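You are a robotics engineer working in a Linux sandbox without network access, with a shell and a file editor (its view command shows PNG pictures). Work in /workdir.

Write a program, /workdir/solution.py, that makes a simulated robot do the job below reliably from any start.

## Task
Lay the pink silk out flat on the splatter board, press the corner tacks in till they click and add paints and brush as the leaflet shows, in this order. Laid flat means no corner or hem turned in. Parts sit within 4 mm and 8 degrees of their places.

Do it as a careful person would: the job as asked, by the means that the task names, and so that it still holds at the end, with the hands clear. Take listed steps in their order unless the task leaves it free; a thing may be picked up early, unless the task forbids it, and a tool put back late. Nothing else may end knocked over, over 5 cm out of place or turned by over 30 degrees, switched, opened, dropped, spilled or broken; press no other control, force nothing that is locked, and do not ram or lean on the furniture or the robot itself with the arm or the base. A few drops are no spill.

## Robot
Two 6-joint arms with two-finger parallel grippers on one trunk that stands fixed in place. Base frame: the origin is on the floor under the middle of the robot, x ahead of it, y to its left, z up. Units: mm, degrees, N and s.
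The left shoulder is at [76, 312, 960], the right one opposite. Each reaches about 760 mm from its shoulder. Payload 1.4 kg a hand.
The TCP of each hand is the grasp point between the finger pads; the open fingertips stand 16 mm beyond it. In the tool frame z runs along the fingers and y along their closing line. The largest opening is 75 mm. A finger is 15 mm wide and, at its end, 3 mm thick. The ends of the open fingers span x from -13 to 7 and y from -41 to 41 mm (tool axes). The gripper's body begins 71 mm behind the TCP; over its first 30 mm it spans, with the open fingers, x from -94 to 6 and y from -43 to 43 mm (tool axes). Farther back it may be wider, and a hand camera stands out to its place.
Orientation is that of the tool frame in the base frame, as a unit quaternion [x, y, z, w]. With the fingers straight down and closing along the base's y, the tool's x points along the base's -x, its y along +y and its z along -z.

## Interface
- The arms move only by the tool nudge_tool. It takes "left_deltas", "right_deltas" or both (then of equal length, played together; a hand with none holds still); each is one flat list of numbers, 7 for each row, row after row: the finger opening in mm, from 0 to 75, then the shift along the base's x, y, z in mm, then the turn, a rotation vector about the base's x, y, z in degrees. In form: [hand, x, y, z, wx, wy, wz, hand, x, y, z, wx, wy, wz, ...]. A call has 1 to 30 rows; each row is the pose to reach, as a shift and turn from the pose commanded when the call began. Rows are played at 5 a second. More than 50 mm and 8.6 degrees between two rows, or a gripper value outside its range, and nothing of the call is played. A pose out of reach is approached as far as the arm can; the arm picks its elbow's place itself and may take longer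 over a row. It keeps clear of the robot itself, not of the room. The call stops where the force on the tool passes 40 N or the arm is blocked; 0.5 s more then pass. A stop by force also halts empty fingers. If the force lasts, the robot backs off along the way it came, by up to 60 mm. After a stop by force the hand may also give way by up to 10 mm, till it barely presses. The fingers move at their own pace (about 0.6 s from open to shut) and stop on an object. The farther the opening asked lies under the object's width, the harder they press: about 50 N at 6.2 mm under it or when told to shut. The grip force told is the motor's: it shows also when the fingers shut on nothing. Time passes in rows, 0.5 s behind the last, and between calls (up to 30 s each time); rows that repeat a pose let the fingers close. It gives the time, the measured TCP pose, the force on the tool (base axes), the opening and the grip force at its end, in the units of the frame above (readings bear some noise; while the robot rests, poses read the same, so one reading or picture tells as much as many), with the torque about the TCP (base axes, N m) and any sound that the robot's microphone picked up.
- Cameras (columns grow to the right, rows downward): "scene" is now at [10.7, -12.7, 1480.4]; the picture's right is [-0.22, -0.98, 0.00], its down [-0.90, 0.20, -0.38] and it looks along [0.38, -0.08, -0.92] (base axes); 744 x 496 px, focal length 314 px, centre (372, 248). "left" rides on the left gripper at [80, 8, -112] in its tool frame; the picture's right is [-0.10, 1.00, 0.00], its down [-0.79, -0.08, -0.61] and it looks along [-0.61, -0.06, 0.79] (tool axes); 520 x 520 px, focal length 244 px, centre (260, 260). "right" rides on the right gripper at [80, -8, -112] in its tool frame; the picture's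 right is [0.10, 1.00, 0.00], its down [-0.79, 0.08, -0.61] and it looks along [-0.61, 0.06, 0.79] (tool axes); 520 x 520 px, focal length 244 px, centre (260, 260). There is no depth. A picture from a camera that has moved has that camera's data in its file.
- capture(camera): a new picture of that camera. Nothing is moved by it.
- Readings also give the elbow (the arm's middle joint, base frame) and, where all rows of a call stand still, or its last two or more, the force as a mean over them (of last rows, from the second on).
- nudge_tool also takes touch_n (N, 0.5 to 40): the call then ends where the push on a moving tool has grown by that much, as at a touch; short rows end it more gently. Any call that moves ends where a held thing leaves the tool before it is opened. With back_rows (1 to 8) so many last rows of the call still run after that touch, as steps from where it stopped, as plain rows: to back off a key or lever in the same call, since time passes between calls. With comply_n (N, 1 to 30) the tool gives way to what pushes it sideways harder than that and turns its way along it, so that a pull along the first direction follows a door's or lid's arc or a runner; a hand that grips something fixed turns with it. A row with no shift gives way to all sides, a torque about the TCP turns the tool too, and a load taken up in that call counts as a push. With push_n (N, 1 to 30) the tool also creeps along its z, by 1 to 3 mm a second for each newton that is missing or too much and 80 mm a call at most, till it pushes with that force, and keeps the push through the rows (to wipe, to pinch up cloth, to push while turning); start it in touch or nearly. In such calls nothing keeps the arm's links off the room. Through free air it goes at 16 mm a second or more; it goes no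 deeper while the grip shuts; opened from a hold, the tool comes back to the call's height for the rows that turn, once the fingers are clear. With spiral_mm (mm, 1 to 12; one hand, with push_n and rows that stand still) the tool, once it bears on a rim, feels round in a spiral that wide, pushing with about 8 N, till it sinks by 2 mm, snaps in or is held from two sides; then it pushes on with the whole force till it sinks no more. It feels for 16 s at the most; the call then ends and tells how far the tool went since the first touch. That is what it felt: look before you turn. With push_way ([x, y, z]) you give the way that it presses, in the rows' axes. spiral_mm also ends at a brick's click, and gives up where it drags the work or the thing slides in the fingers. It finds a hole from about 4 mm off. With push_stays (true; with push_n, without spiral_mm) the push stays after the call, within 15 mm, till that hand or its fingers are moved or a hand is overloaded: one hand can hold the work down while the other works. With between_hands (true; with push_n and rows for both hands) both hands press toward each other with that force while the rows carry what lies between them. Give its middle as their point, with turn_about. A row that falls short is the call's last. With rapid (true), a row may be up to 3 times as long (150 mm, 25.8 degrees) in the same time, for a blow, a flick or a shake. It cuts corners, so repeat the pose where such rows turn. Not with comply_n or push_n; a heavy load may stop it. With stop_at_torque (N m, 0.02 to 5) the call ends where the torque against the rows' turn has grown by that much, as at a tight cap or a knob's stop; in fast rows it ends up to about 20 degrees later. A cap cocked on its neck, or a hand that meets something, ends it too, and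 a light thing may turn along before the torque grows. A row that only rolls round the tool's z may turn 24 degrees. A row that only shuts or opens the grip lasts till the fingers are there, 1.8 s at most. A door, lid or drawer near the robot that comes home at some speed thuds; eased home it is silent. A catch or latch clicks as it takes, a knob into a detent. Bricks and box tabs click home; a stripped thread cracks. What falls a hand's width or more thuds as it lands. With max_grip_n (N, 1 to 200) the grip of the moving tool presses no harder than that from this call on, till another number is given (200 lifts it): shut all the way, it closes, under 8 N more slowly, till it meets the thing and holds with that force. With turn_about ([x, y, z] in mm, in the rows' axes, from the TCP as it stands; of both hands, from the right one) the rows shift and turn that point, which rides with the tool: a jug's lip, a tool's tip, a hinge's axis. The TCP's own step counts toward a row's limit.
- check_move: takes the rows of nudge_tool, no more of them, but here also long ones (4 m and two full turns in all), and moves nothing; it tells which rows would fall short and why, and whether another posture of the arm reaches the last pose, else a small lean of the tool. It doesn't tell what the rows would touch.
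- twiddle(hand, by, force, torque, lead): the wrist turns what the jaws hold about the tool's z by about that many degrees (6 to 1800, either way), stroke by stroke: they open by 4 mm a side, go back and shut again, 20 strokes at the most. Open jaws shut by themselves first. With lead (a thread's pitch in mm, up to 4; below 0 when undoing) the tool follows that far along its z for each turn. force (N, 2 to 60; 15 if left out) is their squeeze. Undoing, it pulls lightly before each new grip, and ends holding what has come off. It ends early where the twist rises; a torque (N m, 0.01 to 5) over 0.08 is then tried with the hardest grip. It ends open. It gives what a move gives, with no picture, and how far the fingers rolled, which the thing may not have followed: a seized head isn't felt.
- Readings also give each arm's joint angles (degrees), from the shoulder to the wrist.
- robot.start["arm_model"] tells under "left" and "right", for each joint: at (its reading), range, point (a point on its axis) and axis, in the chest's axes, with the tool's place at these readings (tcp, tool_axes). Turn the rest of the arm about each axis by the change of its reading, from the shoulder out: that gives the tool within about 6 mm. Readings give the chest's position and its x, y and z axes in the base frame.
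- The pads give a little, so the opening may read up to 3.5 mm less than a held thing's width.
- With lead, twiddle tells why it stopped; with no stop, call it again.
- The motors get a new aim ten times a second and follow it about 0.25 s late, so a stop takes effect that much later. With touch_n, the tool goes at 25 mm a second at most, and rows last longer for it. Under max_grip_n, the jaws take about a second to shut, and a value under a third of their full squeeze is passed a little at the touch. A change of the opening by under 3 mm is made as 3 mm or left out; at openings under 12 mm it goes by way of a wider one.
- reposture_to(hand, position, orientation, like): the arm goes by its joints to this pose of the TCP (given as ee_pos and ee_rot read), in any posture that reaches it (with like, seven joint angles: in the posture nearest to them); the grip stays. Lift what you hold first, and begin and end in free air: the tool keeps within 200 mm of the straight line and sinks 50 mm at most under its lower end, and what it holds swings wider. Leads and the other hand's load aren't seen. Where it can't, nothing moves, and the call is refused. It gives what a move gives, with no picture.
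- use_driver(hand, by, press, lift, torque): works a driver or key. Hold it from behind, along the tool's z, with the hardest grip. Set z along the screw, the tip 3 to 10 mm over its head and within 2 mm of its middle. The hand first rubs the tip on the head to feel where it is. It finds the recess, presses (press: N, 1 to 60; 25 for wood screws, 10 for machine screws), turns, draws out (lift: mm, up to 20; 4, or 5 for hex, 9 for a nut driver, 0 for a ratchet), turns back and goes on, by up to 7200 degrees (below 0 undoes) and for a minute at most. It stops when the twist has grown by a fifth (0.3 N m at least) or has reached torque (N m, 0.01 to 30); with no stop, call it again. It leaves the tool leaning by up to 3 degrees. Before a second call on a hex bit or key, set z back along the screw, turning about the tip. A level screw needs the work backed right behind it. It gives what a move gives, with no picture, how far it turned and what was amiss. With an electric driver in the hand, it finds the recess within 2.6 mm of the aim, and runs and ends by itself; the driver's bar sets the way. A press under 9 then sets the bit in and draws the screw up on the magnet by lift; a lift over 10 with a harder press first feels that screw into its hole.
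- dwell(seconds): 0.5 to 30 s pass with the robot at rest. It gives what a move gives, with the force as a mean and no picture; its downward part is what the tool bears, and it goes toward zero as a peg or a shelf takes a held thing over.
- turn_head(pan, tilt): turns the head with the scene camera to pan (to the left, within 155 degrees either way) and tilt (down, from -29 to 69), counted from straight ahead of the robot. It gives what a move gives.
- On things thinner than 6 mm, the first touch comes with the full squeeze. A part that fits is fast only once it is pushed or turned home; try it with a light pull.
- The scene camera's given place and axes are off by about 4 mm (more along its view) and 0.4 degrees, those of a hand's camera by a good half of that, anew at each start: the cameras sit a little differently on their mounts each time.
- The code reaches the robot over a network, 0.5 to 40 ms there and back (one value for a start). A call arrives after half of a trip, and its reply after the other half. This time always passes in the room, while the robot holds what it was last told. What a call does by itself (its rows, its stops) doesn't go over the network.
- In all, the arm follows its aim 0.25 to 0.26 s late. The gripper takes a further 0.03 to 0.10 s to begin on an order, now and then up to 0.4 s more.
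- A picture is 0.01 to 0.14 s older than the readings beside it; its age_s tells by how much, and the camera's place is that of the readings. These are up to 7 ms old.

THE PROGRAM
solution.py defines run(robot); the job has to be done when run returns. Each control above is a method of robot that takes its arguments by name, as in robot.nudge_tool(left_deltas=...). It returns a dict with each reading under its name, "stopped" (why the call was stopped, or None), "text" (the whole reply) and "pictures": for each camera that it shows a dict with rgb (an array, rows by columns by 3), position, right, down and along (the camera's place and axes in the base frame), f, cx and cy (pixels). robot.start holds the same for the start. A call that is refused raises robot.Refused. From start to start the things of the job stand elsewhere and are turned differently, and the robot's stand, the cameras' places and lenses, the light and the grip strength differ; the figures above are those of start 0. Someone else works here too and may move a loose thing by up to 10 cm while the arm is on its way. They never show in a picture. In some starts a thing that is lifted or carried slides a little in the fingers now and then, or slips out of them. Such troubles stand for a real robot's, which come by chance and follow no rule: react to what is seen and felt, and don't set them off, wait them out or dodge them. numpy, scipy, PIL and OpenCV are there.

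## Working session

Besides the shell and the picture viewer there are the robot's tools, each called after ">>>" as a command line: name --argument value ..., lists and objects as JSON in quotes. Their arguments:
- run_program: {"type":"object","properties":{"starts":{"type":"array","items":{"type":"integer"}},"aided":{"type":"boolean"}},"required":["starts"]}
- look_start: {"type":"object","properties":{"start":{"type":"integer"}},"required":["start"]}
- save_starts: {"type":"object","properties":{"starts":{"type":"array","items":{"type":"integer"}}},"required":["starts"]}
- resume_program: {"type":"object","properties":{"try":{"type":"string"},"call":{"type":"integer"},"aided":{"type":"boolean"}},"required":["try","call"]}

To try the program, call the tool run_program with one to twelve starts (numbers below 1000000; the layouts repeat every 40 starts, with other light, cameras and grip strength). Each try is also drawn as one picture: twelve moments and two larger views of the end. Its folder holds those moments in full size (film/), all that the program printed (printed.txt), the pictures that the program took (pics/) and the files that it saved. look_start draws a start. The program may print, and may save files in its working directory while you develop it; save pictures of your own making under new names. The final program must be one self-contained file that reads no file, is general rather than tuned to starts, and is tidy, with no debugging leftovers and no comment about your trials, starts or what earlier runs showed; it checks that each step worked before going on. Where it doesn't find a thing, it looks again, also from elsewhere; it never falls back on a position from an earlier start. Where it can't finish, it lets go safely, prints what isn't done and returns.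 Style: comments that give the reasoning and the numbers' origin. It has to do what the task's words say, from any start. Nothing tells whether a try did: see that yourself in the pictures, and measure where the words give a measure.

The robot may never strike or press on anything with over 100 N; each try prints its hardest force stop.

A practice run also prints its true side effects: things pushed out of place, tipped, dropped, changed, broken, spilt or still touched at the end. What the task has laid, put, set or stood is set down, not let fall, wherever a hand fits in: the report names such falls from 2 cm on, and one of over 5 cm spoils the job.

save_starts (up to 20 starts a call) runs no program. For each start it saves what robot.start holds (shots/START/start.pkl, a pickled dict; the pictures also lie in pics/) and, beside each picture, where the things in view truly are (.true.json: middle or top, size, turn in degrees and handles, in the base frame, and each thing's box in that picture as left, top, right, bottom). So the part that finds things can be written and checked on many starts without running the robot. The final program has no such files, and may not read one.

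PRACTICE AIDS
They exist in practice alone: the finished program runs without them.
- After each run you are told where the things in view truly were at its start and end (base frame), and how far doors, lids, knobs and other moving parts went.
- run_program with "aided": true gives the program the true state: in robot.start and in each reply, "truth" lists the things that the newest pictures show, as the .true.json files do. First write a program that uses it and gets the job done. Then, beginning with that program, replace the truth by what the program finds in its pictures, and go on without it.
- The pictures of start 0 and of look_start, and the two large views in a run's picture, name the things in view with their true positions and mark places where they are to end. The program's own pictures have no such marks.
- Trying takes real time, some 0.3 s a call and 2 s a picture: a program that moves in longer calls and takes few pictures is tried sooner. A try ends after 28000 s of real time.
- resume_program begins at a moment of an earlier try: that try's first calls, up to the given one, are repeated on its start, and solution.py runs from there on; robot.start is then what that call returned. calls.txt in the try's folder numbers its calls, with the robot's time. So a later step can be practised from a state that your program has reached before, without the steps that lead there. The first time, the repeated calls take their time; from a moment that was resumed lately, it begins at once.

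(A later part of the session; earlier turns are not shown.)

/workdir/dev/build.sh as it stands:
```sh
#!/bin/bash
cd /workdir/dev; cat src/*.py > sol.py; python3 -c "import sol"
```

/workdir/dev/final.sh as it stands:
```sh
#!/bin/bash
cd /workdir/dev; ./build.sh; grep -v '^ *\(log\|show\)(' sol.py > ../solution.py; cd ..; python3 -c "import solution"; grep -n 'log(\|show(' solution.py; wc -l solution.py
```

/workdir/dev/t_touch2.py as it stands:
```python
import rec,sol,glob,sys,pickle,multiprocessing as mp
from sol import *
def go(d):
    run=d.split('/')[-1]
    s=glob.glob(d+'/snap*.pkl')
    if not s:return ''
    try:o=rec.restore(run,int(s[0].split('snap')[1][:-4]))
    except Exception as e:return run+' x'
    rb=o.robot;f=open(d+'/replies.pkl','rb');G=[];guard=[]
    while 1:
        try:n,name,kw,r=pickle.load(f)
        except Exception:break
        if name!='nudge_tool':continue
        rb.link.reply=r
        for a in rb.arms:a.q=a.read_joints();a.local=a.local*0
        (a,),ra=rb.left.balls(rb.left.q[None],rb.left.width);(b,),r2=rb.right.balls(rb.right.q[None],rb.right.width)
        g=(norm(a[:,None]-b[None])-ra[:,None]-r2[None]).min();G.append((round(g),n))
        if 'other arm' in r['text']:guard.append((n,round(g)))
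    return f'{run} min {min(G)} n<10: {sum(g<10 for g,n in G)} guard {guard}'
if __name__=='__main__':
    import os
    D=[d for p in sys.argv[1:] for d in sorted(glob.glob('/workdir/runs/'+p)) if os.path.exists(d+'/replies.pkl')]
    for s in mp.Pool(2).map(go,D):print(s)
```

>>> run_program --starts '[61,3,49,75,414,487,60,76]' --aided true

```text
start 61: the program ran to its end; ended at 1178 s after 721 calls; force stops 0; side effects: none; picture: runs/049_start61/film.png
truly, at the start (base frame, mm): pink silk middle [413.0, -391.0, 757.0], its own corners [[439.0, -329.0, 740.0], [452.0, -458.0, 740.0], [343.0, -490.0, 740.0], [347.0, -278.0, 742.0]], 43% lying open; splatter board top [450.0, -90.0, 760.0], turned -90.0 degrees; red paint pot middle [583.0, 418.0, 760.0], turned -154.0 degrees; blue paint pot middle [531.0, 310.0, 760.0], turned 72.0 degrees; black paint pot middle [639.0, 230.0, 760.0], turned 75.0 degrees; yellow paint pot middle [540.0, 203.0, 760.0], turned -36.0 degrees; white splatter brush middle [426.0, 367.0, 754.0], turned -92.0 degrees; silk tack middle [487.0, 428.0, 759.0], turned 33.0 degrees; silk tack middle [259.0, 208.0, 759.0], turned -156.0 degrees; silk tack middle [287.0, 362.0, 759.0], turned -44.0 degrees; silk tack middle [339.0, 228.0, 764.0], turned 70.0 degrees; brush rest middle [420.0, 368.0, 747.0], turned -92.0 degrees; tack block middle [355.0, 260.0, 749.0], turned -91.0 degrees
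truly, at the end (base frame, mm): pink silk middle [450.0, -90.0, 760.0], its own corners [[575.0, 33.0, 760.0], [573.0, -214.0, 760.0], [326.0, -213.0, 760.0], [328.0, 35.0, 760.0]], 100% lying open; splatter board top [450.0, -90.0, 760.0], turned -90.0 degrees; red paint pot middle [505.0, 109.0, 769.0], turned -173.0 degrees; blue paint pot middle [446.0, 109.0, 769.0], turned 117.0 degrees; black paint pot middle [389.0, 109.0, 769.0], turned 85.0 degrees; yellow paint pot middle [331.0, 108.0, 769.0], turned -35.0 degrees; white splatter brush middle [568.0, 108.0, 841.0], turned -135.0 degrees; silk tack middle [319.0, -185.0, 768.0], turned -62.0 degrees; silk tack middle [581.0, -185.0, 768.0], turned 135.0 degrees; silk tack middle [581.0, 5.0, 768.0], turned -150.0 degrees; silk tack middle [319.0, 5.0, 768.0], turned 86.0 degrees; brush rest middle [420.0, 368.0, 747.0], turned -92.0 degrees; tack block middle [357.0, 253.0, 749.0], turned -82.0 degrees

start 3: the program ran to its end; ended at 898 s after 638 calls; force stops 0; side effects: none; picture: runs/049_start3/film.png
truly, at the start (base frame, mm): pink silk middle [463.0, -341.0, 757.0], its own corners [[489.0, -279.0, 740.0], [502.0, -409.0, 740.0], [393.0, -441.0, 740.0], [397.0, -228.0, 742.0]], 43% lying open; splatter board top [500.0, -40.0, 760.0], turned -90.0 degrees; red paint pot middle [424.0, 469.0, 760.0], turned -141.0 degrees; blue paint pot middle [670.0, 321.0, 760.0], turned -173.0 degrees; black paint pot middle [632.0, 267.0, 760.0], turned 178.0 degrees; yellow paint pot middle [562.0, 277.0, 760.0], turned 43.0 degrees; white splatter brush middle [567.0, 410.0, 754.0], turned -73.0 degrees; silk tack middle [335.0, 411.0, 759.0], turned -41.0 degrees; silk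 tack middle [298.0, 291.0, 759.0], turned -117.0 degrees; silk tack middle [536.0, 213.0, 757.0], turned -102.0 degrees; silk tack middle [494.0, 288.0, 759.0], turned -62.0 degrees; tack block middle [390.0, 305.0, 749.0], turned -90.0 degrees; brush rest middle [561.0, 409.0, 747.0], turned -73.0 degrees
truly, at the end (base frame, mm): pink silk middle [500.0, -40.0, 760.0], its own corners [[624.0, 83.0, 760.0], [623.0, -165.0, 760.0], [376.0, -162.0, 760.0], [377.0, 85.0, 761.0]], 100% lying open; splatter board top [500.0, -40.0, 760.0], turned -90.0 degrees; red paint pot middle [554.0, 158.0, 769.0], turned -171.0 degrees; blue paint pot middle [497.0, 158.0, 769.0], turned 147.0 degrees; black paint pot middle [439.0, 158.0, 769.0], turned -166.0 degrees; yellow paint pot middle [381.0, 158.0, 769.0], turned 48.0 degrees; white splatter brush middle [619.0, 158.0, 841.0], turned -119.0 degrees; silk tack middle [369.0, 55.0, 768.0], turned -151.0 degrees; silk tack middle [631.0, -135.0, 768.0], turned -156.0 degrees; silk tack middle [631.0, 55.0, 768.0], turned -170.0 degrees; silk tack middle [369.0, -135.0, 768.0], turned -122.0 degrees; tack block middle [390.0, 305.0, 749.0], turned -90.0 degrees

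start 49: the program ran to its end; ended at 961 s after 659 calls; force stops 0; side effects: none; picture: runs/049_start49/film.png
truly, at the start (base frame, mm): pink silk middle [363.0, -341.0, 757.0], its own corners [[389.0, -279.0, 740.0], [402.0, -408.0, 740.0], [293.0, -440.0, 740.0], [297.0, -228.0, 742.0]], 43% lying open; splatter board top [400.0, -40.0, 760.0], turned -90.0 degrees; red paint pot middle [474.0, 332.0, 760.0], turned 143.0 degrees; blue paint pot middle [549.0, 405.0, 760.0], turned -168.0 degrees; black paint pot middle [408.0, 356.0, 760.0], turned -23.0 degrees; yellow paint pot middle [240.0, 436.0, 760.0], turned -78.0 degrees; white splatter brush middle [376.0, 425.0, 754.0], turned -106.0 degrees; silk tack middle [275.0, 215.0, 757.0], turned -6.0 degrees; silk tack middle [226.0, 336.0, 756.0], turned 62.0 degrees; silk tack middle [556.0, 253.0, 759.0], turned 94.0 degrees; silk tack middle [414.0, 222.0, 759.0], turned 118.0 degrees; tack block middle [296.0, 312.0, 749.0], turned -91.0 degrees; brush rest middle [370.0, 428.0, 747.0], turned -106.0 degrees
truly, at the end (base frame, mm): pink silk middle [400.0, -39.0, 761.0], its own corners [[524.0, 84.0, 760.0], [524.0, -163.0, 760.0], [277.0, -162.0, 760.0], [278.0, 86.0, 762.0]], 100% lying open; splatter board top [400.0, -40.0, 760.0], turned -90.0 degrees; red paint pot middle [454.0, 158.0, 769.0], turned 169.0 degrees; blue paint pot middle [396.0, 159.0, 769.0], turned -158.0 degrees; black paint pot middle [339.0, 158.0, 769.0], turned -82.0 degrees; yellow paint pot middle [280.0, 158.0, 769.0], turned -53.0 degrees; white splatter brush middle [518.0, 158.0, 841.0], turned -125.0 degrees; silk tack middle [531.0, 55.0, 768.0], turned -123.0 degrees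; silk tack middle [269.0, 55.0, 768.0], turned 130.0 degrees; silk tack middle [531.0, -135.0, 768.0], turned 63.0 degrees; silk tack middle [269.0, -135.0, 768.0], turned 83.0 degrees; brush rest middle [370.0, 428.0, 747.0], turned -106.0 degrees; tack block middle [296.0, 312.0, 749.0], turned -91.0 degrees

start 75: the program ran to its end; ended at 972 s after 660 calls; force stops 0; side effects: none; picture: runs/049_start75/film.png
truly, at the start (base frame, mm): pink silk middle [313.0, -341.0, 757.0], its own corners [[339.0, -279.0, 740.0], [352.0, -409.0, 740.0], [243.0, -441.0, 740.0], [247.0, -228.0, 742.0]], 43% lying open; splatter board top [350.0, -40.0, 760.0], turned -90.0 degrees; red paint pot middle [375.0, 296.0, 760.0], turned 99.0 degrees; blue paint pot middle [524.0, 359.0, 760.0], turned -112.0 degrees; black paint pot middle [180.0, 433.0, 760.0], turned 143.0 degrees; yellow paint pot middle [461.0, 272.0, 760.0], turned -41.0 degrees; white splatter brush middle [432.0, 416.0, 754.0], turned -95.0 degrees; silk tack middle [332.0, 221.0, 759.0], turned -142.0 degrees; silk tack middle [335.0, 365.0, 759.0], turned 1.0 degrees; silk tack middle [184.0, 204.0, 758.0], turned -93.0 degrees; silk tack middle [258.0, 429.0, 759.0], turned -44.0 degrees; tack block middle [240.0, 305.0, 749.0], turned -90.0 degrees; brush rest middle [426.0, 417.0, 747.0], turned -95.0 degrees
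truly, at the end (base frame, mm): pink silk middle [351.0, -40.0, 761.0], its own corners [[475.0, 83.0, 760.0], [474.0, -164.0, 760.0], [226.0, -163.0, 760.0], [229.0, 84.0, 761.0]], 100% lying open; splatter board top [350.0, -40.0, 760.0], turned -90.0 degrees; red paint pot middle [404.0, 158.0, 769.0], turned 114.0 degrees; blue paint pot middle [346.0, 159.0, 769.0], turned -63.0 degrees; black paint pot middle [288.0, 158.0, 769.0], turned 116.0 degrees; yellow paint pot middle [231.0, 158.0, 769.0], turned -41.0 degrees; white splatter brush middle [468.0, 158.0, 841.0], turned -146.0 degrees; silk tack middle [219.0, -135.0, 768.0], turned -98.0 degrees; silk tack middle [481.0, -135.0, 768.0], turned -86.0 degrees; silk tack middle [219.0, 55.0, 768.0], turned 44.0 degrees; silk tack middle [481.0, 55.0, 768.0], turned 180.0 degrees; tack block middle [240.0, 305.0, 749.0], turned -90.0 degrees; brush rest middle [426.0, 416.0, 747.0], turned -95.0 degrees

start 414: the program ran to its end; ended at 1216 s after 686 calls; force stops 0; side effects: none; picture: runs/049_start414/film.png
truly, at the start (base frame, mm): pink silk middle [463.0, -341.0, 757.0], its own corners [[489.0, -279.0, 740.0], [502.0, -408.0, 740.0], [393.0, -440.0, 740.0], [397.0, -228.0, 742.0]], 43% lying open; splatter board top [500.0, -40.0, 760.0], turned -90.0 degrees; red paint pot middle [601.0, 309.0, 760.0], turned 91.0 degrees; blue paint pot middle [497.0, 256.0, 760.0], turned -94.0 degrees; black paint pot middle [344.0, 407.0, 760.0], turned -92.0 degrees; yellow paint pot middle [764.0, 307.0, 760.0], turned -173.0 degrees; white splatter brush middle [615.0, 446.0, 754.0], turned -98.0 degrees; silk tack middle [434.0, 456.0, 759.0], turned -18.0 degrees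; silk tack middle [495.0, 317.0, 759.0], turned -31.0 degrees; silk tack middle [400.0, 214.0, 757.0], turned -107.0 degrees; silk tack middle [305.0, 319.0, 759.0], turned -85.0 degrees; tack block middle [390.0, 305.0, 749.0], turned -90.0 degrees
truly, at the end (base frame, mm): pink silk middle [500.0, -40.0, 760.0], its own corners [[623.0, 84.0, 760.0], [625.0, -164.0, 760.0], [376.0, -164.0, 760.0], [376.0, 84.0, 761.0]], 100% lying open; splatter board top [500.0, -40.0, 760.0], turned -90.0 degrees; red paint pot middle [601.0, 309.0, 760.0], turned 91.0 degrees; blue paint pot middle [497.0, 256.0, 760.0], turned -94.0 degrees; black paint pot middle [344.0, 407.0, 760.0], turned -92.0 degrees; yellow paint pot middle [764.0, 307.0, 760.0], turned -173.0 degrees; white splatter brush middle [615.0, 446.0, 754.0], turned -98.0 degrees; silk tack middle [369.0, -135.0, 768.0], turned -110.0 degrees; silk tack middle [409.0, 209.0, 737.0], turned -23.0 degrees; silk tack middle [631.0, 55.0, 768.0], turned 149.0 degrees; silk tack middle [631.0, -135.0, 768.0], turned -124.0 degrees; tack block middle [369.0, 304.0, 749.0], turned -103.0 degrees

start 487: the program ran to its end; ended at 924 s after 629 calls; force stops 0; side effects: none; picture: runs/049_start487/film.png
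truly, at the start (base frame, mm): pink silk middle [413.0, -491.0, 757.0], its own corners [[439.0, -429.0, 740.0], [452.0, -559.0, 740.0], [343.0, -591.0, 740.0], [347.0, -378.0, 742.0]], 43% lying open; splatter board top [450.0, -190.0, 760.0], turned -90.0 degrees; red paint pot middle [521.0, 207.0, 760.0], turned -79.0 degrees; blue paint pot middle [492.0, 114.0, 760.0], turned 16.0 degrees; black paint pot middle [270.0, 56.0, 760.0], turned -13.0 degrees; yellow paint pot middle [615.0, 83.0, 760.0], turned 11.0 degrees; white splatter brush middle [422.0, 305.0, 754.0], turned -101.0 degrees; silk tack middle [355.0, 233.0, 756.0], turned -30.0 degrees; silk tack middle [304.0, 296.0, 759.0], turned -80.0 degrees; silk tack middle [417.0, 92.0, 759.0], turned -153.0 degrees; silk tack middle [731.0, 152.0, 759.0], turned 58.0 degrees; brush rest middle [416.0, 307.0, 747.0], turned -101.0 degrees; tack block middle [340.0, 155.0, 749.0], turned -90.0 degrees
truly, at the end (base frame, mm): pink silk middle [450.0, -191.0, 761.0], its own corners [[572.0, -66.0, 760.0], [574.0, -314.0, 760.0], [326.0, -314.0, 760.0], [326.0, -67.0, 760.0]], 100% lying open; splatter board top [450.0, -190.0, 760.0], turned -90.0 degrees; red paint pot middle [505.0, 8.0, 769.0], turned -85.0 degrees; blue paint pot middle [446.0, 8.0, 769.0], turned 51.0 degrees; black paint pot middle [388.0, 8.0, 769.0], turned 52.0 degrees; yellow paint pot middle [331.0, 9.0, 769.0], turned 16.0 degrees; white splatter brush middle [569.0, 7.0, 841.0], turned -124.0 degrees; silk tack middle [581.0, -95.0, 768.0], turned -141.0 degrees; silk tack middle [319.0, -95.0, 768.0], turned -179.0 degrees; silk tack middle [581.0, -285.0, 768.0], turned -140.0 degrees; silk tack middle [319.0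, -285.0, 768.0], turned 23.0 degrees; brush rest middle [416.0, 307.0, 747.0], turned -101.0 degrees; tack block middle [340.0, 155.0, 749.0], turned -90.0 degrees

start 60: the program ran to its end; ended at 2015 s after 1164 calls; force stops 0; side effects: none; picture: runs/049_start60/film.png
truly, at the start (base frame, mm): pink silk middle [463.0, -341.0, 757.0], its own corners [[489.0, -279.0, 740.0], [502.0, -409.0, 740.0], [393.0, -441.0, 740.0], [397.0, -228.0, 742.0]], 43% lying open; splatter board top [500.0, -40.0, 760.0], turned -90.0 degrees; red paint pot middle [698.0, 334.0, 760.0], turned 122.0 degrees; blue paint pot middle [321.0, 208.0, 760.0], turned 152.0 degrees; black paint pot middle [364.0, 406.0, 760.0], turned -75.0 degrees; yellow paint pot middle [587.0, 226.0, 760.0], turned -67.0 degrees; white splatter brush middle [606.0, 438.0, 754.0], turned -93.0 degrees; silk tack middle [542.0, 306.0, 759.0], turned 174.0 degrees; silk tack middle [466.0, 456.0, 759.0], turned -72.0 degrees; silk tack middle [421.0, 213.0, 757.0], turned -75.0 degrees; silk tack middle [494.0, 227.0, 756.0], turned 55.0 degrees; tack block middle [390.0, 305.0, 749.0], turned -90.0 degrees; brush rest middle [600.0, 439.0, 747.0], turned -93.0 degrees
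truly, at the end (base frame, mm): pink silk middle [500.0, -40.0, 760.0], its own corners [[624.0, 83.0, 760.0], [623.0, -165.0, 760.0], [375.0, -163.0, 760.0], [378.0, 85.0, 761.0]], 100% lying open; splatter board top [500.0, -40.0, 760.0], turned -90.0 degrees; red paint pot middle [555.0, 159.0, 769.0], turned 107.0 degrees; blue paint pot middle [497.0, 158.0, 769.0], turned -143.0 degrees; black paint pot middle [439.0, 159.0, 769.0], turned -154.0 degrees; yellow paint pot middle [381.0, 158.0, 769.0], turned -2.0 degrees; white splatter brush middle [618.0, 158.0, 841.0], turned -119.0 degrees; silk tack middle [631.0, -135.0, 768.0], turned 64.0 degrees; silk tack middle [369.0, -135.0, 768.0], turned -142.0 degrees; silk tack middle [369.0, 55.0, 768.0], turned -23.0 degrees; silk tack middle [631.0, 55.0, 768.0], turned -9.0 degrees; tack block middle [390.0, 305.0, 749.0], turned -90.0 degrees

start 76: the program ran to its end; ended at 899 s after 665 calls; force stops 0; side effects: none; picture: runs/049_start76/film.png
truly, at the start (base frame, mm): pink silk middle [413.0, -491.0, 757.0], its own corners [[439.0, -429.0, 740.0], [452.0, -559.0, 740.0], [343.0, -591.0, 740.0], [347.0, -378.0, 742.0]], 43% lying open; splatter board top [450.0, -190.0, 760.0], turned -90.0 degrees; red paint pot middle [509.0, 196.0, 760.0], turned 18.0 degrees; blue paint pot middle [612.0, 124.0, 760.0], turned 85.0 degrees; black paint pot middle [319.0, 262.0, 760.0], turned -91.0 degrees; yellow paint pot middle [545.0, 90.0, 760.0], turned 129.0 degrees; white splatter brush middle [436.0, 262.0, 754.0], turned -97.0 degrees; silk tack middle [650.0, 249.0, 759.0], turned -19.0 degrees; silk tack middle [441.0, 135.0, 759.0], turned -25.0 degrees; silk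 tack middle [433.0, 84.0, 756.0], turned -173.0 degrees; silk tack middle [379.0, 322.0, 759.0], turned -97.0 degrees; tack block middle [340.0, 155.0, 749.0], turned -90.0 degrees; brush rest middle [430.0, 263.0, 747.0], turned -97.0 degrees
truly, at the end (base frame, mm): pink silk middle [450.0, -191.0, 761.0], its own corners [[573.0, -66.0, 760.0], [573.0, -314.0, 760.0], [326.0, -314.0, 760.0], [327.0, -67.0, 763.0]], 100% lying open; splatter board top [450.0, -190.0, 760.0], turned -90.0 degrees; red paint pot middle [504.0, 8.0, 769.0], turned 74.0 degrees; blue paint pot middle [447.0, 8.0, 769.0], turned 79.0 degrees; black paint pot middle [388.0, 8.0, 769.0], turned -86.0 degrees; yellow paint pot middle [331.0, 8.0, 769.0], turned 155.0 degrees; white splatter brush middle [569.0, 8.0, 841.0], turned -126.0 degrees; silk tack middle [319.0, -285.0, 768.0], turned -74.0 degrees; silk tack middle [581.0, -285.0, 768.0], turned -100.0 degrees; silk tack middle [319.0, -95.0, 768.0], turned 142.0 degrees; silk tack middle [581.0, -95.0, 768.0], turned -87.0 degrees; brush rest middle [430.0, 262.0, 747.0], turned -97.0 degrees; tack block middle [340.0, 155.0, 749.0], turned -90.0 degrees
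```

```bash
cd /workdir && dev/final.sh && for f in runs/049*/out.txt; do echo "== $f"; grep -E 'TROUBLE|stopped in|Stopped|set up|Error|pressed.*False|hold block' $f | cut -c1-120; done; cd dev; timeout 400 python3 t_touch2.py '049*'
```

```text
2175 solution.py
== runs/049_start3/out.txt
The splatter board is set up.
== runs/049_start414/out.txt
[294 489s] TROUBLE the left arm was stopped
[392 636s] TROUBLE the tack is stuck in the table
[428 706s] TROUBLE the tack is stuck in the table
[464 774s] TROUBLE the tack is stuck in the table
[500 848s] TROUBLE the tack is stuck in the table
[536 920s] TROUBLE the tack is stuck in the table
[572 991s] TROUBLE the tack is stuck in the table
[608 1065s] TROUBLE the tack is stuck in the table
[644 1137s] TROUBLE the tack is stuck in the table
[680 1208s] TROUBLE the tack is stuck in the table
Stopped, as the tack is stuck in the table. Not done: tack, red pot, blue pot, black pot, yellow pot, brush.
== runs/049_start487/out.txt
  [120] stopped in row 21 (right hand): the arm was blocked; the commanded pose is now the measured one stopped in row 2
  [121] stopped in row 3 (right hand): the arm was blocked; the commanded pose is now the measured one stopped in row 3 
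[121 216s] TROUBLE the right arm was stopped on its way
  [122] stopped in row 2 (right hand): the arm was blocked; the commanded pose is now the measured one stopped in row 2 
  [123] stopped in row 1 (right hand): the arm was blocked; the commanded pose is now the measured one stopped in row 1 
  [124] stopped in row 2 (right hand): the arm was blocked; the commanded pose is now the measured one stopped in row 2 
  [125] stopped in row 3 (right hand): the arm was blocked; the commanded pose is now the measured one stopped in row 3 
[361 572s] TROUBLE the red pot is no longer where it was
The splatter board is set up.
== runs/049_start49/out.txt
[261 392s] TROUBLE the left arm was stopped on its way
[301 468s] TROUBLE the left arm was stopped on its way
The splatter board is set up.
== runs/049_start60/out.txt
The splatter board is set up.
== runs/049_start61/out.txt
[332 520s] hold block [-97.5 375.   -2. ] 16.35 59.0 [-28.3  13.9   4.2]
[393 723s] TROUBLE the tack sticks in its block
[439 820s] hold block [-93.6 335.5  -2. ] 20.01 59.0 [-24.9  15.7  16.6]
The splatter board is set up.
== runs/049_start75/out.txt
[473 709s] TROUBLE the black pot is not properly in the fingers
The splatter board is set up.
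== runs/049_start76/out.txt
The splatter board is set up.
049_start3 min (40, 528) n<10: 0 guard []
049_start414 min (34, 291) n<10: 0 guard [(294, 34), (295, 34)]
049_start487 min (32, 266) n<10: 0 guard []
049_start49 min (37, 502) n<10: 0 guard []
049_start60 min (33, 906) n<10: 0 guard []
049_start61 min (0, 451) n<10: 6 guard []
049_start75 min (38, 255) n<10: 0 guard []
049_start76 min (42, 298) n<10: 0 guard []
```

```bash
cd /workdir; ls; wc -l dev/src/*
```

```text
dev
pics
runs
shots
solution.py
start0
v
   197 dev/src/10_geometry.py
   298 dev/src/20_board.py
   290 dev/src/30_parts.py
    89 dev/src/35_silk_sight.py
   352 dev/src/40_arm.py
   290 dev/src/50_room.py
   110 dev/src/55_robot.py
   173 dev/src/60_silk.py
   375 dev/src/70_assembly.py
    21 dev/src/80_job.py
  2195 total
```

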